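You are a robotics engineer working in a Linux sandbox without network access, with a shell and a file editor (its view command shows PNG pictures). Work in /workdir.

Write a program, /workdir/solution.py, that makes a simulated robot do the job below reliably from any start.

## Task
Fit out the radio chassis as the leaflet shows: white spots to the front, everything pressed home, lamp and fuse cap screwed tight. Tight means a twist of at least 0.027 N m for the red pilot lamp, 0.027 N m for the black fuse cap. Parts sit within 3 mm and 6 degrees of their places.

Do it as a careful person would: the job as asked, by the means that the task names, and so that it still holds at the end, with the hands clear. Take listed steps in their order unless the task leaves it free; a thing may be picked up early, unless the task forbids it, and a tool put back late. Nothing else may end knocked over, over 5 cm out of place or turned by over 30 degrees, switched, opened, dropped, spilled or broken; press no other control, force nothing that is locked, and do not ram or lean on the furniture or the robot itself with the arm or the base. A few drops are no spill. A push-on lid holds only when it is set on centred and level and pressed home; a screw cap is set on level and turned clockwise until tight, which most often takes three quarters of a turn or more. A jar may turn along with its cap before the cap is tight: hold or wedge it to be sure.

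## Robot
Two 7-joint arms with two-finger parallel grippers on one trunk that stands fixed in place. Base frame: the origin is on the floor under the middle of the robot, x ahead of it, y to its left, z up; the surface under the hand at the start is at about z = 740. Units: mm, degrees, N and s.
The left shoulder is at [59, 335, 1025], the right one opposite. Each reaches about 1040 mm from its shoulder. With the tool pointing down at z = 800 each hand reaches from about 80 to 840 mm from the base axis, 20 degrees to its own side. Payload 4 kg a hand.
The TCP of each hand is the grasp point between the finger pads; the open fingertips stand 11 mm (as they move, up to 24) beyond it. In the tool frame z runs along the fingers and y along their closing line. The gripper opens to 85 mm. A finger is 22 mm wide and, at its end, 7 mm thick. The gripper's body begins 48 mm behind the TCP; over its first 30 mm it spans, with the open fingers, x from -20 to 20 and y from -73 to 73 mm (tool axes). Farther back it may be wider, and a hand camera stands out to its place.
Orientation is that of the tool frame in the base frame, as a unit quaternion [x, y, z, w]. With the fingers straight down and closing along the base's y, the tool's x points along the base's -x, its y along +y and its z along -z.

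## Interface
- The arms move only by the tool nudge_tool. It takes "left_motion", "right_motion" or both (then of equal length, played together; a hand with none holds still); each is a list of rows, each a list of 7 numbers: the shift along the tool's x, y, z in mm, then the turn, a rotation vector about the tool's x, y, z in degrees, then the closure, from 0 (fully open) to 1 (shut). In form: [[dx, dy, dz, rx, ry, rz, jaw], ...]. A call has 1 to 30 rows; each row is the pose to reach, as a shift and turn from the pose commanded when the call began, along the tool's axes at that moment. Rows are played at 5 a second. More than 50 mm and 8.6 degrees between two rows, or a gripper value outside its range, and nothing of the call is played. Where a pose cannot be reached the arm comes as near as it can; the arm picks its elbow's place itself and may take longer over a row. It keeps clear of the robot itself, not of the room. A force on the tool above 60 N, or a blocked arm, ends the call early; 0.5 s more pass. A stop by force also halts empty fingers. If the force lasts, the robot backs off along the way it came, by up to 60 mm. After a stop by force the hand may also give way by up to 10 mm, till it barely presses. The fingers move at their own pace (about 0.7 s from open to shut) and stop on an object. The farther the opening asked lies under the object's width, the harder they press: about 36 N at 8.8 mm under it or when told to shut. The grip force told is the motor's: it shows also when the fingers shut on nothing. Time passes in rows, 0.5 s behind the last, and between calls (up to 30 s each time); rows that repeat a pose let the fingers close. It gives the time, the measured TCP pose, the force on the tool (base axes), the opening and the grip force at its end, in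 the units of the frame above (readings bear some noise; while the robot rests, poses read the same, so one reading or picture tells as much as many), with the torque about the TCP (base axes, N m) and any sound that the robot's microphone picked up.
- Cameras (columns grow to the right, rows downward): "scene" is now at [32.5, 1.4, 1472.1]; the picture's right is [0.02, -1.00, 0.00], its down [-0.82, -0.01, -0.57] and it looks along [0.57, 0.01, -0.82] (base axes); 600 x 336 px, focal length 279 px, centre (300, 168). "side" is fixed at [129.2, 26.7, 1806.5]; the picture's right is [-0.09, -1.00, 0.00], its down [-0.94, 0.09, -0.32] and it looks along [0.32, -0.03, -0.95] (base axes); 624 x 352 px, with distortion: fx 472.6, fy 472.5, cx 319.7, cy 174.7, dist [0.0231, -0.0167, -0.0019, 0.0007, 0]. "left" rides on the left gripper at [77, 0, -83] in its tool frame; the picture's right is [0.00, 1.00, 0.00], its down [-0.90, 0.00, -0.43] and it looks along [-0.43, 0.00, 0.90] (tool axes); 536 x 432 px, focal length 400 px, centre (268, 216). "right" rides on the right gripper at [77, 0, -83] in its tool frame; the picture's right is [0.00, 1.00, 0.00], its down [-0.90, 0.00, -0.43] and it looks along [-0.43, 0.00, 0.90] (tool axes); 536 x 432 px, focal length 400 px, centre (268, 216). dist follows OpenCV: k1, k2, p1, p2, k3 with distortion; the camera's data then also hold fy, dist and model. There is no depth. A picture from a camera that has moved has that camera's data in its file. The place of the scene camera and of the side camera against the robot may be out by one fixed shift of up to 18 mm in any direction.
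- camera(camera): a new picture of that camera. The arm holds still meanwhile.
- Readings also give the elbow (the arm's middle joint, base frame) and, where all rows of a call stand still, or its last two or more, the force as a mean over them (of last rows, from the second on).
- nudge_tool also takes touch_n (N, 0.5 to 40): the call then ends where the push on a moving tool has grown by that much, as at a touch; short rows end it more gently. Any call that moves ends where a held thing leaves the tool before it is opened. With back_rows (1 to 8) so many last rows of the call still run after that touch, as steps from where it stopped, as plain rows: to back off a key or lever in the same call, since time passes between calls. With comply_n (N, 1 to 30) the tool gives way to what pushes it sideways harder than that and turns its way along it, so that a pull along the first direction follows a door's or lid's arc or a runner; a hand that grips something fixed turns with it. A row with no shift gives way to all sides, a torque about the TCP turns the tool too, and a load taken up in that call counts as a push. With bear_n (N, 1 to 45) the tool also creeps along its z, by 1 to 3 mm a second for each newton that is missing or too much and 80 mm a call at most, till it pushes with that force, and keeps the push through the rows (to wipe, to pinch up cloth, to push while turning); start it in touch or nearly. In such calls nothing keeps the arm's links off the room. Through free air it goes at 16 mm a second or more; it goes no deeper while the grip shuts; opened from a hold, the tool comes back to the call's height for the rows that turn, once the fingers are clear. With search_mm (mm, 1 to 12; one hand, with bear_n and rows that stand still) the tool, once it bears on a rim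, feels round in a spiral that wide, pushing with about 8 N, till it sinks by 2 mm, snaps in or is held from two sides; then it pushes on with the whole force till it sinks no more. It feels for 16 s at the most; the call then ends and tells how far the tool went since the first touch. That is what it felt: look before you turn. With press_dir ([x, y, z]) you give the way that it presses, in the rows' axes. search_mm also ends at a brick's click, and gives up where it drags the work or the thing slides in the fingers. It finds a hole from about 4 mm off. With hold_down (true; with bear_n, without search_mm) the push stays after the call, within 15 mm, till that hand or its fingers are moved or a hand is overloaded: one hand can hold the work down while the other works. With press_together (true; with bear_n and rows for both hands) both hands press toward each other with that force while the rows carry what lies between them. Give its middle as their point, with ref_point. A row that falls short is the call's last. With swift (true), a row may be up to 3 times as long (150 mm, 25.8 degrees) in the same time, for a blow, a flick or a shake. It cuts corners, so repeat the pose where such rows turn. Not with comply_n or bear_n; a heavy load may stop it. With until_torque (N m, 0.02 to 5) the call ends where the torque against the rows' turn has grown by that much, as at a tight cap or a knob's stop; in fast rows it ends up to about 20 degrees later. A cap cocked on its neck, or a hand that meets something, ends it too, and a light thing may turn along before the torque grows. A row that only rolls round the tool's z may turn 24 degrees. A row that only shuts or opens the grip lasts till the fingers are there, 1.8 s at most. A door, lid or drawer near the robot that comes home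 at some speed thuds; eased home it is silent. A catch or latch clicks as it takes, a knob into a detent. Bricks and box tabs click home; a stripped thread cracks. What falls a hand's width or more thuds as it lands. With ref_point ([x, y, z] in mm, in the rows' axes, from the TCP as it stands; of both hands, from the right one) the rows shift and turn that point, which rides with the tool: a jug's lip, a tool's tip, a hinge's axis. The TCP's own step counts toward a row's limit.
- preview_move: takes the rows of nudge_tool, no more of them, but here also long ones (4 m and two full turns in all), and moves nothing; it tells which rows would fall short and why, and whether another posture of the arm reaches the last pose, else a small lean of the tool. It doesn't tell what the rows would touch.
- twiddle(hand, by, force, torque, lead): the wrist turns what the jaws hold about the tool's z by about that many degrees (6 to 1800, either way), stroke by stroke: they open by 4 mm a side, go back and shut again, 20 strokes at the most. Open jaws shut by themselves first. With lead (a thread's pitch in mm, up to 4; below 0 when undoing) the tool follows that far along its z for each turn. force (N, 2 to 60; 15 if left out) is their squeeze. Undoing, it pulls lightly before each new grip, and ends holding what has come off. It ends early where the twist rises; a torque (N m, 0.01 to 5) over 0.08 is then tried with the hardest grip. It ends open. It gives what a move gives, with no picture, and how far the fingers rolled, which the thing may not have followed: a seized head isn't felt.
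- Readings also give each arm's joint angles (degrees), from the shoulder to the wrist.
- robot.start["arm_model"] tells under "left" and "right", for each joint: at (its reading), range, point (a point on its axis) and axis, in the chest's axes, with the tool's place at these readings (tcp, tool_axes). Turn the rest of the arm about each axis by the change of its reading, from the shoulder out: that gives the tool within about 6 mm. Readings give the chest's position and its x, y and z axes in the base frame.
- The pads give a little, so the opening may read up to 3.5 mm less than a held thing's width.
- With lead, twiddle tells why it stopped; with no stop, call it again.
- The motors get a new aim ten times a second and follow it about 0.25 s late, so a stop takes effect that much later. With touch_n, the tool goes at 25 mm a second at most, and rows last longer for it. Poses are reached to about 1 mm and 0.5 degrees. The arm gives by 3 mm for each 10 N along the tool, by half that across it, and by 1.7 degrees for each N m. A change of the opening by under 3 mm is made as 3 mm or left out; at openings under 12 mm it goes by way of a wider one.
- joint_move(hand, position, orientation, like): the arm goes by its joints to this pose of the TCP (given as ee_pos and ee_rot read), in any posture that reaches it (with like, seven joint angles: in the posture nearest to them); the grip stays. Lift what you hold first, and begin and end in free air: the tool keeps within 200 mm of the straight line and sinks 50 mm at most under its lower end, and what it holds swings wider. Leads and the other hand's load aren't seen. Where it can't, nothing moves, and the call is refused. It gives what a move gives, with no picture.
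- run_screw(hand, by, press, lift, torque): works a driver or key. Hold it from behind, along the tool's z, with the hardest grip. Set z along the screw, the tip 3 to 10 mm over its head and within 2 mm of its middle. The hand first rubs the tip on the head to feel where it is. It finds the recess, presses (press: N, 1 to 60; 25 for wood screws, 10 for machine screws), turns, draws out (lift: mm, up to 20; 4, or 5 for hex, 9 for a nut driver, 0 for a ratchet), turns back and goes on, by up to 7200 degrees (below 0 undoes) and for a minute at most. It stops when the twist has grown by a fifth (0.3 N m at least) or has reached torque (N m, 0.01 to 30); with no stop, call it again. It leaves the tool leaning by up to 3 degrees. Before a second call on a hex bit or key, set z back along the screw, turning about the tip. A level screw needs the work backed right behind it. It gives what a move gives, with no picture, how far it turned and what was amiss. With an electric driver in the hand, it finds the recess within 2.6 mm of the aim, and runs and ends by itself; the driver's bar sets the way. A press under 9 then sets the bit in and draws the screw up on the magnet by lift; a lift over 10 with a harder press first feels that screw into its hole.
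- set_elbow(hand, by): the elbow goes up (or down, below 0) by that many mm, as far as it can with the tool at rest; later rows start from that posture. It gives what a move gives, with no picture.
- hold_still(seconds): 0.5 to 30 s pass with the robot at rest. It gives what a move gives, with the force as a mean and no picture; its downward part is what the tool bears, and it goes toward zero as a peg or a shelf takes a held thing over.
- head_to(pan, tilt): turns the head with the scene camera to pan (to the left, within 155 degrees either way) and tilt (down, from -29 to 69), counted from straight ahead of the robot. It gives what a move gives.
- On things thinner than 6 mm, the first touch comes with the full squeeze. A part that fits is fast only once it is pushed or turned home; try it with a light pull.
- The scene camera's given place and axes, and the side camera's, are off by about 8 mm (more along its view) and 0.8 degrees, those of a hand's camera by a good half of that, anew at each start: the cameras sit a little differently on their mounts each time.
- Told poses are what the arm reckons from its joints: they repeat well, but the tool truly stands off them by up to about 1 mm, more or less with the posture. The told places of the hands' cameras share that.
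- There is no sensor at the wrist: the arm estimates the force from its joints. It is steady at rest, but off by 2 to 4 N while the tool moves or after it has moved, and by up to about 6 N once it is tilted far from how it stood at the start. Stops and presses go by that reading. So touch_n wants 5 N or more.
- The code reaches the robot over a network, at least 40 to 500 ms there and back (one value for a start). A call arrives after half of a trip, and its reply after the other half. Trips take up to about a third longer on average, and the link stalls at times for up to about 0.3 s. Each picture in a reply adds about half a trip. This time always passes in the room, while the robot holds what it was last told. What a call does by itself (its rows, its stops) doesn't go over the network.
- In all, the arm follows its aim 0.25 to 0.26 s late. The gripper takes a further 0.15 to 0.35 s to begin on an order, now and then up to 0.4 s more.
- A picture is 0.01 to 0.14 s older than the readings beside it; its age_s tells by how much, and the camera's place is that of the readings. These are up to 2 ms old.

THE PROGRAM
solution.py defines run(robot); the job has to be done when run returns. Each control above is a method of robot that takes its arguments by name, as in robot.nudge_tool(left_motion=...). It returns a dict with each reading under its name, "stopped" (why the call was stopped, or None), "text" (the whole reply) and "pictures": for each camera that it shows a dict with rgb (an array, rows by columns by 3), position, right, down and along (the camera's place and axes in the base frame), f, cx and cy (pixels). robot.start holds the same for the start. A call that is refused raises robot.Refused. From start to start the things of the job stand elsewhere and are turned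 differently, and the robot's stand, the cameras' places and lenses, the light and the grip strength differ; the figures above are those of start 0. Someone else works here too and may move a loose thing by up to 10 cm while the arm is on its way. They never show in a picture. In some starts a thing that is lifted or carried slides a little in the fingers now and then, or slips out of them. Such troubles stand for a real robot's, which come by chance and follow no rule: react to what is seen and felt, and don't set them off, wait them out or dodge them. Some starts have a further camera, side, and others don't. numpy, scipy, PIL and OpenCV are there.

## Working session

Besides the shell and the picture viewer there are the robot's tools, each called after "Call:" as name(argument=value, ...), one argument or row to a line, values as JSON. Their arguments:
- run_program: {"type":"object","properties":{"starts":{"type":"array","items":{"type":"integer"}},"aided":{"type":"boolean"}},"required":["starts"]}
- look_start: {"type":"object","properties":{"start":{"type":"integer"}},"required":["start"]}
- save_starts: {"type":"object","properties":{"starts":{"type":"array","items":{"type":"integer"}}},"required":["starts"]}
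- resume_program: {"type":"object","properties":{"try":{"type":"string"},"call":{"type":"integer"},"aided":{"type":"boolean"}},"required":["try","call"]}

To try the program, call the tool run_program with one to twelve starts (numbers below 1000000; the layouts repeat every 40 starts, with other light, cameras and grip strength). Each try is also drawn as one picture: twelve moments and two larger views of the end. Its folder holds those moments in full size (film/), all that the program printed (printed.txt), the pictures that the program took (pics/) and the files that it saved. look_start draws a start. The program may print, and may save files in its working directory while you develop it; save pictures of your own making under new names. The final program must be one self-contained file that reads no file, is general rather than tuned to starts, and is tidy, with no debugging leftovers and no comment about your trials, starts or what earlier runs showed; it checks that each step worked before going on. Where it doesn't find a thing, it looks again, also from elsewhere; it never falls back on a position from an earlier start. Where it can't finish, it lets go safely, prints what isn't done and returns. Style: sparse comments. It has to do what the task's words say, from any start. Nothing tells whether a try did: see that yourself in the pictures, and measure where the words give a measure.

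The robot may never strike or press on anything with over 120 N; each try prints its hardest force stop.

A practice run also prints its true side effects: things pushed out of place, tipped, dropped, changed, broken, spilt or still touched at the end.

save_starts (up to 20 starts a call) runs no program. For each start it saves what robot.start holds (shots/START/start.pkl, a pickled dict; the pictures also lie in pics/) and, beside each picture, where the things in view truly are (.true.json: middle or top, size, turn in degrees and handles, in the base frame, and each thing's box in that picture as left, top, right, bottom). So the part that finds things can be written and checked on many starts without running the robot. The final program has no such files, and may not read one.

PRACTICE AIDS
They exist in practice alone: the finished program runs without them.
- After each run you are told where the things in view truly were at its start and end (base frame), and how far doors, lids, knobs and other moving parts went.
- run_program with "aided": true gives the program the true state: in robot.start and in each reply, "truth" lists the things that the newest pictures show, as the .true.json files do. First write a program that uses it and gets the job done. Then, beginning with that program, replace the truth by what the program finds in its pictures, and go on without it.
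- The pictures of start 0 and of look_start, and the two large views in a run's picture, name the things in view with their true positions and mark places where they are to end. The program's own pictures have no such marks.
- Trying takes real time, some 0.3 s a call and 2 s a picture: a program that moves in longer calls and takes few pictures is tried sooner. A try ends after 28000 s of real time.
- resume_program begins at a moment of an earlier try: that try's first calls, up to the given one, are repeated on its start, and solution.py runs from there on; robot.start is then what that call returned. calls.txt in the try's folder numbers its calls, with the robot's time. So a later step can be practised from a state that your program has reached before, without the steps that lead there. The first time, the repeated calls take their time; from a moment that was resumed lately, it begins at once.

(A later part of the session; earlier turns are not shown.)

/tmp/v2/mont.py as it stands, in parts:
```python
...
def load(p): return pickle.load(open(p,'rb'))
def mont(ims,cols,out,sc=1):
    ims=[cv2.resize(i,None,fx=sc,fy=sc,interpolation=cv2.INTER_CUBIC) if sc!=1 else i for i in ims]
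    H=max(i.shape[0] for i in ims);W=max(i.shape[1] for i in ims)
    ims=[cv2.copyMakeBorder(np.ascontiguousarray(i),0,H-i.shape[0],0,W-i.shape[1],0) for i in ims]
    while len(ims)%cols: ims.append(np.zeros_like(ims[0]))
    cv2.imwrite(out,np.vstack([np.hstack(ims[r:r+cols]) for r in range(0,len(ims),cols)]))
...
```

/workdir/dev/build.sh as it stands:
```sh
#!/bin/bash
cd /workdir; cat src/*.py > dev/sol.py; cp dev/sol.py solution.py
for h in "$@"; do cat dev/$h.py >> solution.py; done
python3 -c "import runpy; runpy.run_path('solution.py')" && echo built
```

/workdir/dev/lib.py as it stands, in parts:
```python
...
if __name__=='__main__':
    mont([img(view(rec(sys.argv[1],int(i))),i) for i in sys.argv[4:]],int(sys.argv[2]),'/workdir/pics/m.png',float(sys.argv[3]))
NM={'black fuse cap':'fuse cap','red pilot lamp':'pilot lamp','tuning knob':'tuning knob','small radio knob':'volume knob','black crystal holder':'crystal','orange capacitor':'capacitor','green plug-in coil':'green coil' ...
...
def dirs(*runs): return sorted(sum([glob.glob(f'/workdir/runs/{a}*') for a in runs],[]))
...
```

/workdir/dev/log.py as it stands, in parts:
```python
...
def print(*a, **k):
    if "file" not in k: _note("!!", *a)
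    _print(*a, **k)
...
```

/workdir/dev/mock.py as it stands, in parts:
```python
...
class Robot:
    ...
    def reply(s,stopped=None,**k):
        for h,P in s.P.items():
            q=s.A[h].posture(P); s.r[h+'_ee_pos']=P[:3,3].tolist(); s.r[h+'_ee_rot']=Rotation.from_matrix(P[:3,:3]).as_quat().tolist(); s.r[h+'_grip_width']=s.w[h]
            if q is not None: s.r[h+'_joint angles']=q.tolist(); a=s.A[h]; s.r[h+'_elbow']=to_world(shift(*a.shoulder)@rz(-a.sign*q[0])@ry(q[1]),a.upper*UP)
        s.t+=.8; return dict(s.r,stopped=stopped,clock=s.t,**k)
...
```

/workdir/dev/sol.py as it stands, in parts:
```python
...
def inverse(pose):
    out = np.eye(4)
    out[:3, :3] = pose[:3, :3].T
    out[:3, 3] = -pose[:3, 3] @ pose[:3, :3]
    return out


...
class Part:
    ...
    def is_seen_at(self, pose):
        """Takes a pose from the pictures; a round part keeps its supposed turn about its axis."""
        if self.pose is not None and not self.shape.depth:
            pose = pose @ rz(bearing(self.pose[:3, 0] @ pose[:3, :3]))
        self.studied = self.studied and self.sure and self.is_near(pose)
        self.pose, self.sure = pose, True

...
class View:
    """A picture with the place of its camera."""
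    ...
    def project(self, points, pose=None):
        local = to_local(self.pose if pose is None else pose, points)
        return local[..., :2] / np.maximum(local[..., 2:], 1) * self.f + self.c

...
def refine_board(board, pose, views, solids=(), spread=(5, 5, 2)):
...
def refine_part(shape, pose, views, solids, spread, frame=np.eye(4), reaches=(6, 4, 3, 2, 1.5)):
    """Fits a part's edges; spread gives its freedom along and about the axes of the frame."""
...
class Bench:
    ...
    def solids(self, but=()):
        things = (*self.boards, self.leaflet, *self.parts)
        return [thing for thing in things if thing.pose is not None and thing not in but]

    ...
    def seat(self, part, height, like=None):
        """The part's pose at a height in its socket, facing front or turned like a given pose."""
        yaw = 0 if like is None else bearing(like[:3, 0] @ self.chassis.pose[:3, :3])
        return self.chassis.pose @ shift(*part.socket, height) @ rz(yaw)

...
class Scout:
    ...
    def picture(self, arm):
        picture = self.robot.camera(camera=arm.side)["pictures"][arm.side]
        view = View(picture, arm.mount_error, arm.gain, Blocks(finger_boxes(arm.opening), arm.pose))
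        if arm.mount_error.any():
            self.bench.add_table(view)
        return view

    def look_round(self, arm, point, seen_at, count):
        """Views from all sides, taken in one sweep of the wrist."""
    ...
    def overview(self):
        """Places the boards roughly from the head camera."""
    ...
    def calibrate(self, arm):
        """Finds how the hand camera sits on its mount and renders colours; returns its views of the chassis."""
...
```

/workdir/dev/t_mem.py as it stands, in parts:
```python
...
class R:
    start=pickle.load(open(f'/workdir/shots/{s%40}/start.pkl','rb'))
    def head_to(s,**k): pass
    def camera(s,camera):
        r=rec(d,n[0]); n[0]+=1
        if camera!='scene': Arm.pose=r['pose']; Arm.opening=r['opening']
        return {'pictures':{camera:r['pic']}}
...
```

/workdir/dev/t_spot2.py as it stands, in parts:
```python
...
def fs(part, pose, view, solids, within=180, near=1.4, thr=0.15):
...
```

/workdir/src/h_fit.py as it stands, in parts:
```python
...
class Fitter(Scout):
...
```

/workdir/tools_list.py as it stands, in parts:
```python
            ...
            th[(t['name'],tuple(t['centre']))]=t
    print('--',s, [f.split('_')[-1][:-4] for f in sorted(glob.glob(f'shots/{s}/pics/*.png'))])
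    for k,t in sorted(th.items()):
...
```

Call:
run_program(
  starts=[2000,2004,2006,2007,2009,2012,2021,2022,2027,2032,2036,2039],
)

```text
start 2000: the program ran to its end; ended at 1277 s after 604 calls; force stops 0; side effects: none; picture: runs/026_start2000/film.png
truly, at the start (base frame, mm): radio chassis middle [526.0, -46.0, 793.0], turned -91.0 degrees; black fuse cap middle [479.0, -396.0, 762.0], turned -92.0 degrees; red pilot lamp middle [482.0, -316.0, 764.0], turned -92.0 degrees; tuning knob middle [401.0, -353.0, 768.0], turned -92.0 degrees; small radio knob middle [404.0, -273.0, 768.0], turned -92.0 degrees; small radio knob middle [398.0, -433.0, 768.0], turned -92.0 degrees; black crystal holder middle [519.0, 166.0, 768.0], turned -1.0 degrees; orange capacitor middle [581.0, 255.0, 782.0], turned -1.0 degrees; green plug-in coil middle [461.0, 257.0, 778.0], turned -1.0 degrees; yellow plug-in coil middle [635.0, 237.0, 754.0], turned -170.0 degrees; blue plug-in coil middle [349.0, 273.0, 754.0], turned 3.0 degrees; screening can middle [574.0, -280.0, 791.0], turned -92.0 degrees; screening can middle [571.0, -360.0, 791.0], turned -92.0 degrees; screening can middle [568.0, -440.0, 791.0], turned -92.0 degrees; red radio valve middle [523.0, 346.0, 793.0], turned -1.0 degrees; gold radio valve middle [551.0, 421.0, 756.0], turned 101.0 degrees
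truly, at the end (base frame, mm): radio chassis middle [526.0, -46.0, 793.0], turned -91.0 degrees; black fuse cap middle [511.0, -184.0, 809.0], turned -65.0 degrees; red pilot lamp middle [457.0, -101.0, 812.0], turned 15.0 degrees; tuning knob middle [461.0, 77.0, 807.0], turned -45.0 degrees; small radio knob middle [459.0, 15.0, 807.0], turned -63.0 degrees; small radio knob middle [458.0, -41.0, 807.0], turned -34.0 degrees; black crystal holder middle [457.0, -162.0, 804.0], turned -91.0 degrees; orange capacitor middle [518.0, -134.0, 818.0], turned -91.0 degrees; green plug-in coil middle [529.0, 76.0, 813.0], turned -91.0 degrees; yellow plug-in coil middle [527.0, 4.0, 813.0], turned -91.0 degrees; blue plug-in coil middle [525.0, -68.0, 813.0], turned -91.0 degrees; screening can middle [525.0, -68.0, 826.0], turned -76.0 degrees; screening can middle [529.0, 76.0, 826.0], turned -52.0 degrees; screening can middle [527.0, 4.0, 826.0], turned -44.0 degrees; red radio valve middle [595.0, 80.0, 829.0], turned -91.0 degrees; gold radio valve middle [593.0, 19.0, 829.0], turned -91.0 degrees
blue coil: it slipped out of the fingers
clear valve: its white spot is not to be seen
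grey valve: it slipped out of the fingers
All parts are fitted.

start 2004: the program ran to its end; ended at 1066 s after 514 calls; force stops 0; side effects: none; picture: runs/026_start2004/film.png
truly, at the start (base frame, mm): radio chassis middle [572.0, -77.0, 793.0], turned -78.0 degrees; black fuse cap middle [596.0, -439.0, 762.0], turned -78.0 degrees; red pilot lamp middle [579.0, -361.0, 764.0], turned -78.0 degrees; tuning knob middle [509.0, -416.0, 768.0], turned -78.0 degrees; small radio knob middle [493.0, -338.0, 768.0], turned -78.0 degrees; small radio knob middle [526.0, -495.0, 768.0], turned -78.0 degrees; black crystal holder middle [466.0, 255.0, 768.0], turned -88.0 degrees; orange capacitor middle [663.0, 169.0, 755.0], turned -180.0 degrees; green plug-in coil middle [549.0, 387.0, 772.0], turned 97.0 degrees; yellow plug-in coil middle [473.0, 198.0, 778.0], turned -78.0 degrees; blue plug-in coil middle [316.0, 158.0, 754.0], turned 16.0 degrees; screening can middle [659.0, -303.0, 791.0], turned -78.0 degrees; screening can middle [676.0, -382.0, 791.0], turned -78.0 degrees; screening can middle [692.0, -460.0, 791.0], turned -78.0 degrees; red radio valve middle [561.0, 217.0, 793.0], turned -78.0 degrees; gold radio valve middle [630.0, 400.0, 756.0], turned -113.0 degrees
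truly, at the end (base frame, mm): radio chassis middle [572.0, -77.0, 793.0], turned -78.0 degrees; black fuse cap middle [589.0, -215.0, 809.0], turned -48.0 degrees; red pilot lamp middle [517.0, -146.0, 812.0], turned 17.0 degrees; tuning knob middle [480.0, 28.0, 807.0], turned -20.0 degrees; small radio knob middle [505.0, -87.0, 807.0], turned -31.0 degrees; small radio knob middle [493.0, -33.0, 807.0], turned -29.0 degrees; black crystal holder middle [532.0, -206.0, 804.0], turned 102.0 degrees; orange capacitor middle [584.0, -165.0, 818.0], turned -78.0 degrees; green plug-in coil middle [547.0, 42.0, 813.0], turned -78.0 degrees; yellow plug-in coil middle [562.0, -28.0, 813.0], turned -78.0 degrees; blue plug-in coil middle [576.0, -99.0, 813.0], turned -78.0 degrees; screening can middle [576.0, -99.0, 826.0], turned -63.0 degrees; screening can middle [547.0, 42.0, 826.0], turned -36.0 degrees; screening can middle [562.0, -28.0, 826.0], turned -28.0 degrees; red radio valve middle [610.0, 62.0, 829.0], turned -78.0 degrees; gold radio valve middle [623.0, 2.0, 829.0], turned -78.0 degrees
blue coil: it slipped out of the fingers
All parts are fitted.

start 2006: the program ran to its end; ended at 1384 s after 619 calls; force stops 0; side effects: none; picture: runs/026_start2006/film.png
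truly, at the start (base frame, mm): radio chassis middle [635.0, -14.0, 793.0], turned -101.0 degrees; black fuse cap middle [526.0, -356.0, 762.0], turned -103.0 degrees; red pilot lamp middle [544.0, -278.0, 764.0], turned -103.0 degrees; tuning knob middle [457.0, -298.0, 768.0], turned -103.0 degrees; small radio knob middle [476.0, -220.0, 768.0], turned -103.0 degrees; small radio knob middle [439.0, -376.0, 768.0], turned -103.0 degrees; black crystal holder middle [565.0, 296.0, 768.0], turned -101.0 degrees; orange capacitor middle [641.0, 219.0, 782.0], turned -101.0 degrees; green plug-in coil middle [665.0, 337.0, 778.0], turned -101.0 degrees; yellow plug-in coil middle [499.0, 198.0, 754.0], turned 64.0 degrees; blue plug-in coil middle [578.0, 495.0, 754.0], turned 79.0 degrees; screening can middle [641.0, -260.0, 791.0], turned -103.0 degrees; screening can middle [623.0, -338.0, 791.0], turned -103.0 degrees; screening can middle [604.0, -415.0, 791.0], turned -103.0 degrees; red radio valve middle [833.0, 364.0, 756.0], turned -177.0 degrees; gold radio valve middle [496.0, 314.0, 756.0], turned -175.0 degrees
truly, at the end (base frame, mm): radio chassis middle [634.0, -14.0, 793.0], turned -101.0 degrees; black fuse cap middle [595.0, -147.0, 809.0], turned -86.0 degrees; red pilot lamp middle [556.0, -56.0, 812.0], turned -9.0 degrees; tuning knob middle [592.0, 119.0, 807.0], turned -73.0 degrees; small radio knob middle [579.0, 58.0, 807.0], turned -83.0 degrees; small radio knob middle [568.0, 3.0, 807.0], turned -68.0 degrees; black crystal holder middle [546.0, -116.0, 804.0], turned -101.0 degrees; orange capacitor middle [611.0, -99.0, 818.0], turned -101.0 degrees; green plug-in coil middle [659.0, 105.0, 813.0], turned -101.0 degrees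; blue plug-in coil middle [630.0, -36.0, 813.0], turned -101.0 degrees; screening can middle [630.0, -36.0, 826.0], turned -81.0 degrees; screening can middle [658.0, 105.0, 826.0], turned -101.0 degrees; screening can middle [644.0, 35.0, 826.0], turned -69.0 degrees; red radio valve middle [724.0, 98.0, 829.0], turned -101.0 degrees; gold radio valve middle [712.0, 38.0, 829.0], turned -101.0 degrees; grey radio valve middle [700.0, -21.0, 834.0], turned -101.0 degrees
All parts are fitted.

start 2007: the program ran to its end; ended at 1308 s after 613 calls; force stops 0; side effects: none; picture: runs/026_start2007/film.png
truly, at the start (base frame, mm): radio chassis middle [618.0, 27.0, 793.0], turned -76.0 degrees; black fuse cap middle [659.0, -334.0, 762.0], turned -76.0 degrees; red pilot lamp middle [639.0, -257.0, 764.0], turned -76.0 degrees; tuning knob middle [571.0, -315.0, 768.0], turned -76.0 degrees; small radio knob middle [551.0, -238.0, 768.0], turned -76.0 degrees; small radio knob middle [591.0, -393.0, 768.0], turned -76.0 degrees; black crystal holder middle [356.0, 260.0, 753.0], turned -95.0 degrees; orange capacitor middle [522.0, 240.0, 782.0], turned -76.0 degrees; green plug-in coil middle [508.0, 296.0, 778.0], turned 48.0 degrees; yellow plug-in coil middle [389.0, 150.0, 754.0], turned -123.0 degrees; blue plug-in coil middle [644.0, 420.0, 754.0], turned -30.0 degrees; screening can middle [716.0, -196.0, 791.0], turned -76.0 degrees; screening can middle [736.0, -273.0, 791.0], turned -76.0 degrees; screening can middle [756.0, -351.0, 791.0], turned -76.0 degrees; red radio valve middle [594.0, 320.0, 793.0], turned -76.0 degrees; gold radio valve middle [491.0, 524.0, 756.0], turned 143.0 degrees
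truly, at the end (base frame, mm): radio chassis middle [618.0, 27.0, 793.0], turned -76.0 degrees; black fuse cap middle [640.0, -110.0, 809.0], turned -56.0 degrees; red pilot lamp middle [566.0, -44.0, 812.0], turned 19.0 degrees; tuning knob middle [522.0, 128.0, 807.0], turned -27.0 degrees; small radio knob middle [537.0, 68.0, 807.0], turned -35.0 degrees; small radio knob middle [551.0, 14.0, 807.0], turned -41.0 degrees; black crystal holder middle [583.0, -104.0, 804.0], turned 104.0 degrees; orange capacitor middle [634.0, -60.0, 818.0], turned -76.0 degrees; green plug-in coil middle [588.0, 145.0, 813.0], turned -76.0 degrees; yellow plug-in coil middle [605.0, 75.0, 813.0], turned -76.0 degrees; blue plug-in coil middle [623.0, 5.0, 813.0], turned -76.0 degrees; screening can middle [605.0, 75.0, 826.0], turned -58.0 degrees; screening can middle [588.0, 145.0, 826.0], turned -38.0 degrees; screening can middle [623.0, 5.0, 826.0], turned -43.0 degrees; red radio valve middle [650.0, 167.0, 829.0], turned -76.0 degrees; gold radio valve middle [665.0, 108.0, 829.0], turned -76.0 degrees
volume knob: it slipped out of the fingers
yellow coil: it did not enter its socket
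All parts are fitted.

start 2009: the program ran to its end; ended at 1208 s after 588 calls; force stops 0; side effects: none; picture: runs/026_start2009/film.png
truly, at the start (base frame, mm): radio chassis middle [557.0, -4.0, 793.0], turned -97.0 degrees; black fuse cap middle [486.0, -371.0, 762.0], turned -92.0 degrees; red pilot lamp middle [489.0, -291.0, 764.0], turned -92.0 degrees; tuning knob middle [408.0, -328.0, 768.0], turned -92.0 degrees; small radio knob middle [411.0, -248.0, 768.0], turned -92.0 degrees; small radio knob middle [405.0, -408.0, 768.0], turned -92.0 degrees; black crystal holder middle [437.0, 151.0, 750.0], turned 154.0 degrees; orange capacitor middle [512.0, 490.0, 755.0], turned -69.0 degrees; green plug-in coil middle [387.0, 217.0, 754.0], turned -16.0 degrees; yellow plug-in coil middle [551.0, 288.0, 778.0], turned -97.0 degrees; blue plug-in coil middle [396.0, 420.0, 754.0], turned 176.0 degrees; screening can middle [581.0, -255.0, 791.0], turned -92.0 degrees; screening can middle [578.0, -335.0, 791.0], turned -92.0 degrees; screening can middle [574.0, -415.0, 791.0], turned -92.0 degrees; red radio valve middle [640.0, 278.0, 793.0], turned -97.0 degrees; gold radio valve middle [642.0, 508.0, 756.0], turned 83.0 degrees
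truly, at the end (base frame, mm): radio chassis middle [557.0, -4.0, 793.0], turned -97.0 degrees; black fuse cap middle [529.0, -140.0, 809.0], turned -69.0 degrees; red pilot lamp middle [483.0, -52.0, 812.0], turned -31.0 degrees; tuning knob middle [503.0, 125.0, 807.0], turned -52.0 degrees; small radio knob middle [496.0, 63.0, 807.0], turned -60.0 degrees; small radio knob middle [490.0, 8.0, 807.0], turned -38.0 degrees; black crystal holder middle [477.0, -114.0, 804.0], turned 83.0 degrees; orange capacitor middle [540.0, -91.0, 818.0], turned -97.0 degrees; green plug-in coil middle [571.0, 117.0, 813.0], turned -97.0 degrees; yellow plug-in coil middle [562.0, 45.0, 813.0], turned -97.0 degrees; screening can middle [562.0, 45.0, 826.0], turned -68.0 degrees; screening can middle [571.0, 117.0, 826.0], turned -52.0 degrees; screening can middle [554.0, -26.0, 826.0], turned -57.0 degrees; red radio valve middle [637.0, 115.0, 829.0], turned -97.0 degrees; gold radio valve middle [630.0, 55.0, 829.0], turned -97.0 degrees; grey radio valve middle [623.0, -6.0, 834.0], turned -97.0 degrees
All parts are fitted.

start 2012: the program ran to its end; ended at 1268 s after 566 calls; force stops 1, the hardest at 60 N; side effects: none; picture: runs/026_start2012/film.png
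truly, at the start (base frame, mm): radio chassis middle [634.0, -34.0, 793.0], turned -103.0 degrees; black fuse cap middle [516.0, -376.0, 762.0], turned -102.0 degrees; red pilot lamp middle [533.0, -298.0, 764.0], turned -102.0 degrees; tuning knob middle [446.0, -321.0, 768.0], turned -102.0 degrees; small radio knob middle [463.0, -242.0, 768.0], turned -102.0 degrees; small radio knob middle [430.0, -399.0, 768.0], turned -102.0 degrees; black crystal holder middle [599.0, 155.0, 750.0], turned 78.0 degrees; orange capacitor middle [644.0, 208.0, 782.0], turned -101.0 degrees; green plug-in coil middle [667.0, 326.0, 778.0], turned -101.0 degrees; yellow plug-in coil middle [655.0, 267.0, 778.0], turned -101.0 degrees; blue plug-in coil middle [679.0, 385.0, 778.0], turned -101.0 degrees; screening can middle [629.0, -277.0, 791.0], turned -102.0 degrees; screening can middle [613.0, -355.0, 791.0], turned -102.0 degrees; screening can middle [596.0, -434.0, 791.0], turned -102.0 degrees; red radio valve middle [846.0, 302.0, 756.0], turned 168.0 degrees; gold radio valve middle [827.0, 192.0, 756.0], turned -87.0 degrees
truly, at the end (base frame, mm): radio chassis middle [634.0, -34.0, 793.0], turned -103.0 degrees; black fuse cap middle [591.0, -166.0, 809.0], turned -79.0 degrees; red pilot lamp middle [555.0, -74.0, 812.0], turned -4.0 degrees; tuning knob middle [596.0, 100.0, 807.0], turned -62.0 degrees; small radio knob middle [569.0, -15.0, 807.0], turned -90.0 degrees; small radio knob middle [582.0, 39.0, 807.0], turned -50.0 degrees; black crystal holder middle [543.0, -134.0, 804.0], turned 77.0 degrees; orange capacitor middle [609.0, -119.0, 818.0], turned -103.0 degrees; green plug-in coil middle [662.0, 84.0, 813.0], turned -103.0 degrees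; yellow plug-in coil middle [646.0, 14.0, 813.0], turned -103.0 degrees; screening can middle [646.0, 14.0, 826.0], turned -75.0 degrees; screening can middle [629.0, -56.0, 826.0], turned -74.0 degrees; screening can middle [662.0, 84.0, 826.0], turned 174.0 degrees; red radio valve middle [728.0, 75.0, 829.0], turned -103.0 degrees; gold radio valve middle [714.0, 16.0, 829.0], turned -103.0 degrees; grey radio valve middle [700.0, -44.0, 834.0], turned -103.0 degrees
can over the green coil: it is not where it was
All parts are fitted.

start 2021: the program ran to its end; ended at 1201 s after 551 calls; force stops 0; side effects: none; picture: runs/026_start2021/film.png
truly, at the start (base frame, mm): radio chassis middle [584.0, -51.0, 793.0], turned -178.0 degrees; black fuse cap middle [584.0, -355.0, 762.0], turned -78.0 degrees; red pilot lamp middle [567.0, -277.0, 764.0], turned -78.0 degrees; tuning knob middle [497.0, -333.0, 768.0], turned -78.0 degrees; small radio knob middle [480.0, -255.0, 768.0], turned -78.0 degrees; small radio knob middle [514.0, -411.0, 768.0], turned -78.0 degrees; black crystal holder middle [463.0, 167.0, 756.0], turned 10.0 degrees; orange capacitor middle [687.0, 437.0, 755.0], turned 16.0 degrees; green plug-in coil middle [357.0, 365.0, 754.0], turned -39.0 degrees; yellow plug-in coil middle [542.0, 280.0, 778.0], turned -87.0 degrees; blue plug-in coil middle [414.0, 461.0, 754.0], turned -105.0 degrees; screening can middle [646.0, -219.0, 791.0], turned -78.0 degrees; screening can middle [663.0, -297.0, 791.0], turned -78.0 degrees; screening can middle [680.0, -375.0, 791.0], turned -78.0 degrees; red radio valve middle [632.0, 284.0, 793.0], turned -87.0 degrees; gold radio valve middle [627.0, 404.0, 793.0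], turned -87.0 degrees
truly, at the end (base frame, mm): radio chassis middle [584.0, -51.0, 793.0], turned -178.0 degrees; black fuse cap middle [445.0, -44.0, 809.0], turned -28.0 degrees; red pilot lamp middle [525.0, 15.0, 812.0], turned 21.0 degrees; tuning knob middle [703.0, 22.0, 807.0], turned 35.0 degrees; small radio knob middle [641.0, 20.0, 807.0], turned -53.0 degrees; small radio knob middle [585.0, 17.0, 807.0], turned -40.0 degrees; black crystal holder middle [463.0, 10.0, 804.0], turned -178.0 degrees; orange capacitor middle [495.0, -48.0, 818.0], turned -178.0 degrees; green plug-in coil middle [705.0, -46.0, 813.0], turned -178.0 degrees; yellow plug-in coil middle [634.0, -48.0, 813.0], turned -178.0 degrees; blue plug-in coil middle [562.0, -52.0, 813.0], turned -178.0 degrees; screening can middle [634.0, -49.0, 826.0], turned -56.0 degrees; screening can middle [705.0, -46.0, 826.0], turned -58.0 degrees; screening can middle [562.0, -52.0, 826.0], turned -41.0 degrees; red radio valve middle [714.0, -111.0, 829.0], turned -178.0 degrees; gold radio valve middle [653.0, -114.0, 828.0], turned -178.0 degrees
All parts are fitted.

start 2022: the program ran to its end; ended at 1337 s after 569 calls; force stops 0; side effects: none; picture: runs/026_start2022/film.png
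truly, at the start (base frame, mm): radio chassis middle [654.0, -38.0, 793.0], turned 9.0 degrees; black fuse cap middle [645.0, -346.0, 762.0], turned -80.0 degrees; red pilot lamp middle [631.0, -267.0, 764.0], turned -80.0 degrees; tuning knob middle [559.0, -321.0, 768.0], turned -80.0 degrees; small radio knob middle [545.0, -242.0, 768.0], turned -80.0 degrees; small radio knob middle [573.0, -399.0, 768.0], turned -80.0 degrees; black crystal holder middle [504.0, 529.0, 750.0], turned -28.0 degrees; orange capacitor middle [583.0, 251.0, 782.0], turned -83.0 degrees; green plug-in coil middle [444.0, 183.0, 754.0], turned -103.0 degrees; yellow plug-in coil middle [422.0, 264.0, 754.0], turned 20.0 degrees; blue plug-in coil middle [562.0, 430.0, 778.0], turned -83.0 degrees; screening can middle [713.0, -213.0, 791.0], turned -80.0 degrees; screening can middle [726.0, -292.0, 791.0], turned -80.0 degrees; screening can middle [740.0, -370.0, 791.0], turned -80.0 degrees; red radio valve middle [665.0, 321.0, 793.0], turned -83.0 degrees; gold radio valve middle [652.0, 440.0, 793.0], turned -83.0 degrees
truly, at the end (base frame, mm): radio chassis middle [654.0, -38.0, 793.0], turned 9.0 degrees; black fuse cap middle [793.0, -29.0, 809.0], turned -74.0 degrees; red pilot lamp middle [720.0, -97.0, 812.0], turned -7.0 degrees; tuning knob middle [544.0, -123.0, 807.0], turned -55.0 degrees; small radio knob middle [605.0, -114.0, 807.0], turned -71.0 degrees; small radio knob middle [660.0, -106.0, 807.0], turned -49.0 degrees; black crystal holder middle [781.0, -86.0, 804.0], turned 9.0 degrees; orange capacitor middle [742.0, -31.0, 818.0], turned 9.0 degrees; green plug-in coil middle [534.0, -56.0, 813.0], turned 9.0 degrees; yellow plug-in coil middle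 [605.0, -45.0, 813.0], turned 9.0 degrees; blue plug-in coil middle [676.0, -35.0, 813.0], turned 9.0 degrees; screening can middle [605.0, -45.0, 826.0], turned -60.0 degrees; screening can middle [534.0, -56.0, 826.0], turned -56.0 degrees; screening can middle [676.0, -35.0, 826.0], turned -51.0 degrees; red radio valve middle [518.0, 8.0, 829.0], turned 9.0 degrees; gold radio valve middle [578.0, 17.0, 829.0], turned 9.0 degrees
tuning knob: it slipped out of the fingers
All parts are fitted.

start 2027: the program ran to its end; ended at 1375 s after 568 calls; force stops 0; side effects: none; picture: runs/026_start2027/film.png
truly, at the start (base frame, mm): radio chassis middle [465.0, 5.0, 793.0], turned -89.0 degrees; black fuse cap middle [424.0, -349.0, 762.0], turned -93.0 degrees; red pilot lamp middle [428.0, -270.0, 764.0], turned -93.0 degrees; tuning knob middle [346.0, -306.0, 768.0], turned -93.0 degrees; small radio knob middle [350.0, -226.0, 768.0], turned -93.0 degrees; small radio knob middle [343.0, -386.0, 768.0], turned -93.0 degrees; black crystal holder middle [258.0, 282.0, 750.0], turned 14.0 degrees; orange capacitor middle [422.0, 234.0, 782.0], turned -89.0 degrees; green plug-in coil middle [498.0, 573.0, 754.0], turned -118.0 degrees; yellow plug-in coil middle [421.0, 294.0, 778.0], turned -89.0 degrees; blue plug-in coil middle [430.0, 479.0, 754.0], turned 41.0 degrees; screening can middle [520.0, -234.0, 791.0], turned -93.0 degrees; screening can middle [516.0, -314.0, 791.0], turned -93.0 degrees; screening can middle [513.0, -394.0, 791.0], turned -93.0 degrees; red radio valve middle [594.0, 397.0, 756.0], turned 2.0 degrees; gold radio valve middle [252.0, 373.0, 756.0], turned -175.0 degrees
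truly, at the end (base frame, mm): radio chassis middle [465.0, 4.0, 793.0], turned -89.0 degrees; black fuse cap middle [454.0, -134.0, 809.0], turned -64.0 degrees; red pilot lamp middle [397.0, -52.0, 812.0], turned 3.0 degrees; tuning knob middle [395.0, 126.0, 807.0], turned -42.0 degrees; small radio knob middle [396.0, 64.0, 807.0], turned -56.0 degrees; small radio knob middle [396.0, 8.0, 807.0], turned -31.0 degrees; black crystal holder middle [400.0, -114.0, 804.0], turned 91.0 degrees; orange capacitor middle [459.0, -84.0, 818.0], turned -89.0 degrees; green plug-in coil middle [463.0, 126.0, 813.0], turned -89.0 degrees; yellow plug-in coil middle [464.0, 54.0, 813.0], turned -89.0 degrees; blue plug-in coil middle [465.0, -18.0, 813.0], turned -89.0 degrees; screening can middle [464.0, 54.0, 826.0], turned -65.0 degrees; screening can middle [463.0, 126.0, 826.0], turned -40.0 degrees; screening can middle [465.0, -18.0, 826.0], turned -49.0 degrees; red radio valve middle [529.0, 133.0, 829.0], turned -89.0 degrees; gold radio valve middle [530.0, 72.0, 829.0], turned -89.0 degrees
tone knob: the fingers did not close on it
red valve: it slipped out of the fingers
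All parts are fitted.

start 2032: the program ran to its end; ended at 1219 s after 552 calls; force stops 0; side effects: none; picture: runs/026_start2032/film.png
truly, at the start (base frame, mm): radio chassis middle [588.0, -129.0, 793.0], turned -103.0 degrees; black fuse cap middle [469.0, -470.0, 762.0], turned -104.0 degrees; red pilot lamp middle [488.0, -392.0, 764.0], turned -104.0 degrees; tuning knob middle [401.0, -412.0, 768.0], turned -104.0 degrees; small radio knob middle [420.0, -334.0, 768.0], turned -104.0 degrees; small radio knob middle [381.0, -489.0, 768.0], turned -104.0 degrees; black crystal holder middle [622.0, 81.0, 768.0], turned -13.0 degrees; orange capacitor middle [735.0, 68.0, 755.0], turned 159.0 degrees; green plug-in coil middle [731.0, 361.0, 754.0], turned -76.0 degrees; yellow plug-in coil middle [642.0, 169.0, 778.0], turned -13.0 degrees; blue plug-in coil middle [525.0, 195.0, 778.0], turned -13.0 degrees; screening can middle [585.0, -374.0, 791.0], turned -104.0 degrees; screening can middle [566.0, -452.0, 791.0], turned -104.0 degrees; screening can middle [547.0, -530.0, 791.0], turned -104.0 degrees; red radio valve middle [808.0, 148.0, 756.0], turned 15.0 degrees; gold radio valve middle [468.0, 261.0, 756.0], turned 164.0 degrees
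truly, at the end (base frame, mm): radio chassis middle [588.0, -129.0, 793.0], turned -103.0 degrees; black fuse cap middle [546.0, -261.0, 809.0], turned -83.0 degrees; red pilot lamp middle [509.0, -169.0, 812.0], turned -4.0 degrees; tuning knob middle [548.0, 5.0, 807.0], turned -61.0 degrees; small radio knob middle [534.0, -55.0, 807.0], turned -77.0 degrees; small radio knob middle [522.0, -110.0, 807.0], turned -56.0 degrees; black crystal holder middle [498.0, -229.0, 804.0], turned -103.0 degrees; orange capacitor middle [563.0, -213.0, 818.0], turned -103.0 degrees; green plug-in coil middle [614.0, -10.0, 813.0], turned -103.0 degrees; yellow plug-in coil middle [598.0, -80.0, 813.0], turned -103.0 degrees; blue plug-in coil middle [583.0, -150.0, 813.0], turned -103.0 degrees; screening can middle [598.0, -80.0, 826.0], turned -80.0 degrees; screening can middle [614.0, -10.0, 826.0], turned -62.0 degrees; screening can middle [583.0, -150.0, 826.0], turned -70.0 degrees; red radio valve middle [680.0, -18.0, 829.0], turned -103.0 degrees; gold radio valve middle [667.0, -77.0, 829.0], turned -103.0 degrees
All parts are fitted.

start 2036: the program ran to its end; ended at 1410 s after 554 calls; force stops 0; side effects: none; picture: runs/026_start2036/film.png
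truly, at the start (base frame, mm): radio chassis middle [611.0, -25.0, 793.0], turned -95.0 degrees; black fuse cap middle [518.0, -380.0, 762.0], turned -97.0 degrees; red pilot lamp middle [528.0, -301.0, 764.0], turned -97.0 degrees; tuning knob middle [444.0, -331.0, 768.0], turned -97.0 degrees; small radio knob middle [453.0, -251.0, 768.0], turned -97.0 degrees; small radio knob middle [434.0, -410.0, 768.0], turned -97.0 degrees; black crystal holder middle [494.0, 195.0, 756.0], turned 1.0 degrees; orange capacitor middle [605.0, 165.0, 774.0], turned -95.0 degrees; green plug-in coil middle [663.0, 333.0, 778.0], turned -102.0 degrees; yellow plug-in coil middle [651.0, 274.0, 778.0], turned -102.0 degrees; blue plug-in coil middle [857.0, 275.0, 754.0], turned -11.0 degrees; screening can middle [622.0, -272.0, 791.0], turned -97.0 degrees; screening can middle [612.0, -352.0, 791.0], turned -97.0 degrees; screening can middle [602.0, -431.0, 791.0], turned -97.0 degrees; red radio valve middle [821.0, 178.0, 756.0], turned 6.0 degrees; gold radio valve middle [763.0, 374.0, 793.0], turned -102.0 degrees
truly, at the end (base frame, mm): radio chassis middle [611.0, -25.0, 793.0], turned -95.0 degrees; black fuse cap middle [589.0, -162.0, 809.0], turned -74.0 degrees; red pilot lamp middle [539.0, -75.0, 812.0], turned 9.0 degrees; tuning knob middle [553.0, 102.0, 807.0], turned -59.0 degrees; small radio knob middle [548.0, 40.0, 807.0], turned -77.0 degrees; small radio knob middle [544.0, -16.0, 807.0], turned -51.0 degrees; black crystal holder middle [536.0, -138.0, 803.0], turned -95.0 degrees; orange capacitor middle [598.0, -112.0, 818.0], turned -95.0 degrees; green plug-in coil middle [621.0, 97.0, 813.0], turned -95.0 degrees; yellow plug-in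 coil middle [615.0, 25.0, 813.0], turned -95.0 degrees; blue plug-in coil middle [610.0, -47.0, 813.0], turned -95.0 degrees; screening can middle [615.0, 25.0, 826.0], turned -65.0 degrees; screening can middle [621.0, 97.0, 826.0], turned -56.0 degrees; screening can middle [610.0, -47.0, 826.0], turned -56.0 degrees; red radio valve middle [687.0, 97.0, 829.0], turned -94.0 degrees; gold radio valve middle [682.0, 37.0, 829.0], turned -95.0 degrees
All parts are fitted.

start 2039: the program ran to its end; ended at 1279 s after 521 calls; force stops 0; side effects: none; picture: runs/026_start2039/film.png
truly, at the start (base frame, mm): radio chassis middle [435.0, 37.0, 793.0], turned -89.0 degrees; black fuse cap middle [407.0, -340.0, 762.0], turned -88.0 degrees; red pilot lamp middle [404.0, -260.0, 764.0], turned -88.0 degrees; tuning knob middle [326.0, -303.0, 768.0], turned -88.0 degrees; small radio knob middle [323.0, -223.0, 768.0], turned -88.0 degrees; small radio knob middle [328.0, -383.0, 768.0], turned -88.0 degrees; black crystal holder middle [336.0, 514.0, 750.0], turned -104.0 degrees; orange capacitor middle [392.0, 267.0, 782.0], turned -89.0 degrees; green plug-in coil middle [390.0, 386.0, 778.0], turned -89.0 degrees; yellow plug-in coil middle [391.0, 327.0, 778.0], turned -89.0 degrees; blue plug-in coil middle [389.0, 446.0, 778.0], turned -89.0 degrees; screening can middle [493.0, -218.0, 791.0], turned -88.0 degrees; screening can middle [496.0, -298.0, 791.0], turned -88.0 degrees; screening can middle [498.0, -378.0, 791.0], turned -88.0 degrees; red radio valve middle [563.0, 333.0, 756.0], turned 16.0 degrees; gold radio valve middle [479.0, 448.0, 793.0], turned -89.0 degrees
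truly, at the end (base frame, mm): radio chassis middle [433.0, 36.0, 793.0], turned -90.0 degrees; black fuse cap middle [421.0, -102.0, 809.0], turned -55.0 degrees; red pilot lamp middle [365.0, -20.0, 812.0], turned -133.0 degrees; tuning knob middle [365.0, 158.0, 807.0], turned -40.0 degrees; small radio knob middle [365.0, 96.0, 807.0], turned -58.0 degrees; small radio knob middle [365.0, 40.0, 807.0], turned -29.0 degrees; black crystal holder middle [367.0, -82.0, 803.0], turned -90.0 degrees; orange capacitor middle [427.0, -52.0, 818.0], turned -90.0 degrees; green plug-in coil middle [433.0, 158.0, 813.0], turned -90.0 degrees; yellow plug-in coil middle [433.0, 86.0, 813.0], turned -90.0 degrees; blue plug-in coil middle [433.0, 14.0, 813.0], turned -90.0 degrees; screening can middle [433.0, 158.0, 826.0], turned -51.0 degrees; screening can middle [433.0, 14.0, 826.0], turned -53.0 degrees; screening can middle [433.0, 86.0, 826.0], turned -36.0 degrees; red radio valve middle [499.0, 164.0, 829.0], turned -90.0 degrees; gold radio valve middle [499.0, 103.0, 829.0], turned -90.0 degrees
All parts are fitted.
```

```bash
cd /workdir/dev && cat ../runs/026_start2012/pics/009_left.json | tr -d ' \n' | cut -c1-400; echo; cat > ends2.py <<'E'
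"""end check for runs without the log hook"""
from lib import *
I=[]
def pic(f):
    p=json.load(open(f[:-3]+'json')); p['rgb']=cv2.imread(f)[...,::-1]; return p
for d in dirs(*sys.argv[1:]):
    s=int(d.split('start')[1]); fs=[f for f in sorted(glob.glob(d+'/pics/*.png')) if '/000_' not in f]; Q=[]
    S=pickle.load(open(f'/workdir/shots/{s%40}/start.pkl','rb'))
    class R:
        start=S
        def head_to(s,**k): pass
        def camera(s,camera):
            p=pic(Q.pop(0))
            if camera!='scene':
                T=View(p).told@M; a=getattr(F,camera); a.reply=dict(S); a.reply[camera+'_ee_pos']=T[:3,3]; a.reply[camera+'_ee_rot']=Rotation.from_matrix(T[:3,:3]).as_quat()
            return {'pictures':{camera:p}}
    F=Fitter(R()); M=inverse(View(S['pictures']['left']).told)@F.left.pose
    F.look_round=lambda arm,p,s,count:[F.picture(arm) for _ in range(count)]
    Q[:]=[f for f in fs if 'scene' in f]; F.overview(); side=fs[-1].split('_')[-1][:-4]; arm=getattr(F,side)
    Q[:]=[f for f in fs if side in f]; F.calibrate(arm); Q[:]=fs[-3:]; V=F.look_round(arm,0,0,3); b=F.bench
    for _ in range(2):
        for p in b.parts: p.pose=b.seat(p,p.home); p.fitted=True
        b.chassis.pose=refine_board(b.chassis,b.chassis.pose,V,b.solids([b.leaflet]))[0]
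    out=[]
    for p in b.parts[-4:]:
        pose,sp=refine_part(p.shape,p.pose,V,b.solids([p]),(2,2,4,1,1,1)); out.append('%s dz%+.1f xy%.1f (%.2f)'%(p.name[:4],(pose-p.pose)[2,3],np.hypot(*(pose-p.pose)[:2,3]),sp))
    print(s,*out)
    c=b.parts[-4].centre; v=min(V,key=lambda v:np.linalg.norm(v.project(c)-v.c)); im=cv2.resize(np.clip(v.smooth[...,::-1]*1.2,0,255).astype(np.uint8)[::-1,::-1],(270,218),interpolation=cv2.INTER_AREA); cv2.putText(im,str(s),(2,12),0,.4,(0,255,255),1); I.append(im)
mont(I,4,'/workdir/pics/m.png',1)
E
python ends2.py 026 2>&1 | tail -14; grep -v "camera$\|nudge_tool$" ../runs/026_start2012/calls.txt | cut -c1-200 | head
```

```text
2000 clea dz+0.1 xy1.7 (0.56) grey dz+0.1 xy1.6 (0.56) gold dz+0.9 xy0.4 (0.72) red  dz+0.8 xy0.5 (0.69)
2004 clea dz-0.6 xy0.9 (0.67) grey dz-0.5 xy1.4 (0.62) gold dz+0.9 xy0.2 (0.72) red  dz-1.0 xy1.9 (0.82)
2006 clea dz-0.5 xy1.8 (0.53) grey dz-1.2 xy1.9 (0.51) gold dz+2.1 xy0.9 (0.58) red  dz+1.0 xy1.1 (0.73)
2007 clea dz+1.5 xy1.1 (0.70) grey dz+0.4 xy0.6 (0.67) gold dz+1.8 xy0.6 (0.78) red  dz+1.3 xy0.8 (0.80)
2009 clea dz-0.8 xy1.5 (0.51) grey dz-0.5 xy1.3 (0.58) gold dz+0.6 xy0.4 (0.64) red  dz+0.1 xy1.2 (0.68)
2012 clea dz-0.2 xy0.4 (0.47) grey dz-1.5 xy0.9 (0.50) gold dz+0.7 xy0.7 (0.64) red  dz+0.4 xy1.0 (0.74)
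2021 clea dz+0.5 xy1.1 (0.53) grey dz+0.7 xy0.6 (0.50) gold dz+3.3 xy0.9 (0.64) red  dz+1.4 xy0.9 (0.65)
2022 clea dz+0.2 xy0.6 (0.63) grey dz-0.3 xy0.8 (0.67) gold dz+1.7 xy0.5 (0.71) red  dz+0.7 xy0.9 (0.70)
2027 clea dz+0.3 xy1.5 (0.63) grey dz-0.2 xy0.1 (0.76) gold dz+1.5 xy0.5 (0.73) red  dz+0.8 xy0.9 (0.78)
2032 clea dz+1.1 xy1.1 (0.57) grey dz-0.4 xy0.9 (0.68) gold dz+1.1 xy0.8 (0.71) red  dz+0.7 xy0.9 (0.76)
2036 clea dz-0.2 xy1.1 (0.63) grey dz+0.2 xy1.3 (0.64) gold dz+1.1 xy0.2 (0.76) red  dz+0.3 xy0.6 (0.78)
2039 clea dz-0.1 xy1.6 (0.69) grey dz-0.4 xy0.9 (0.74) gold dz+1.2 xy0.6 (0.78) red  dz+0.4 xy1.3 (0.76)
3 7.8 s head_to
62 179.5 s twiddle
63 191.3 s twiddle
82 273.6 s twiddle
83 285.6 s twiddle
158 413.9 s joint_move
492 1121.2 s joint_movecat: ../runs/026_start2012/pics/009_left.json: No such file or directory
```

View /workdir/pics/m.png

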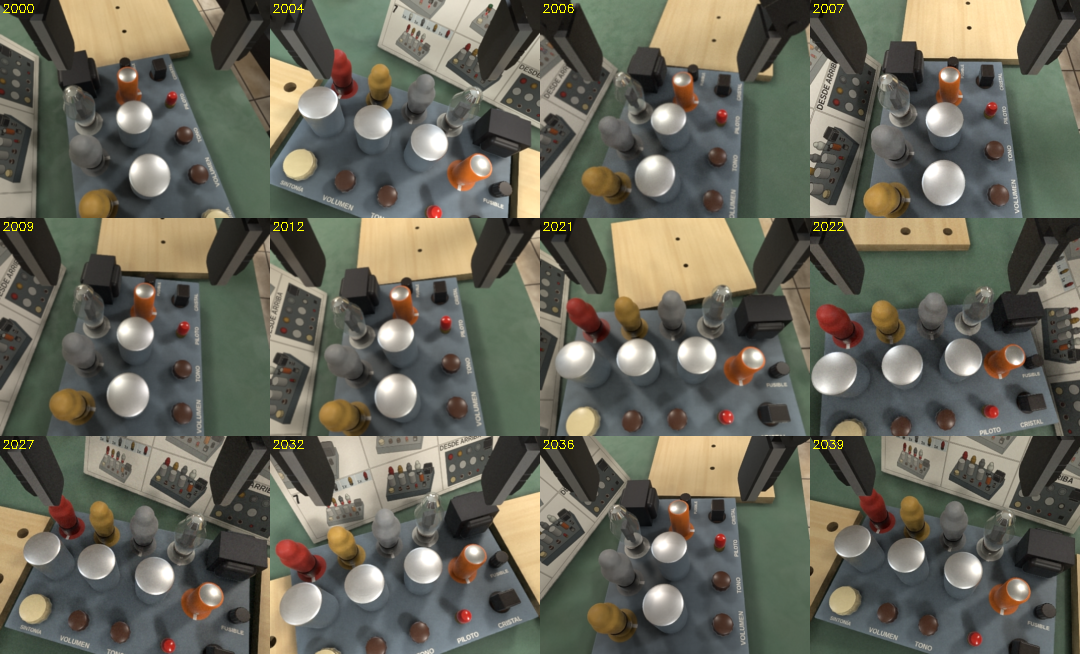

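```bash
cd /workdir && dev/build.sh log
```

```text
built
```

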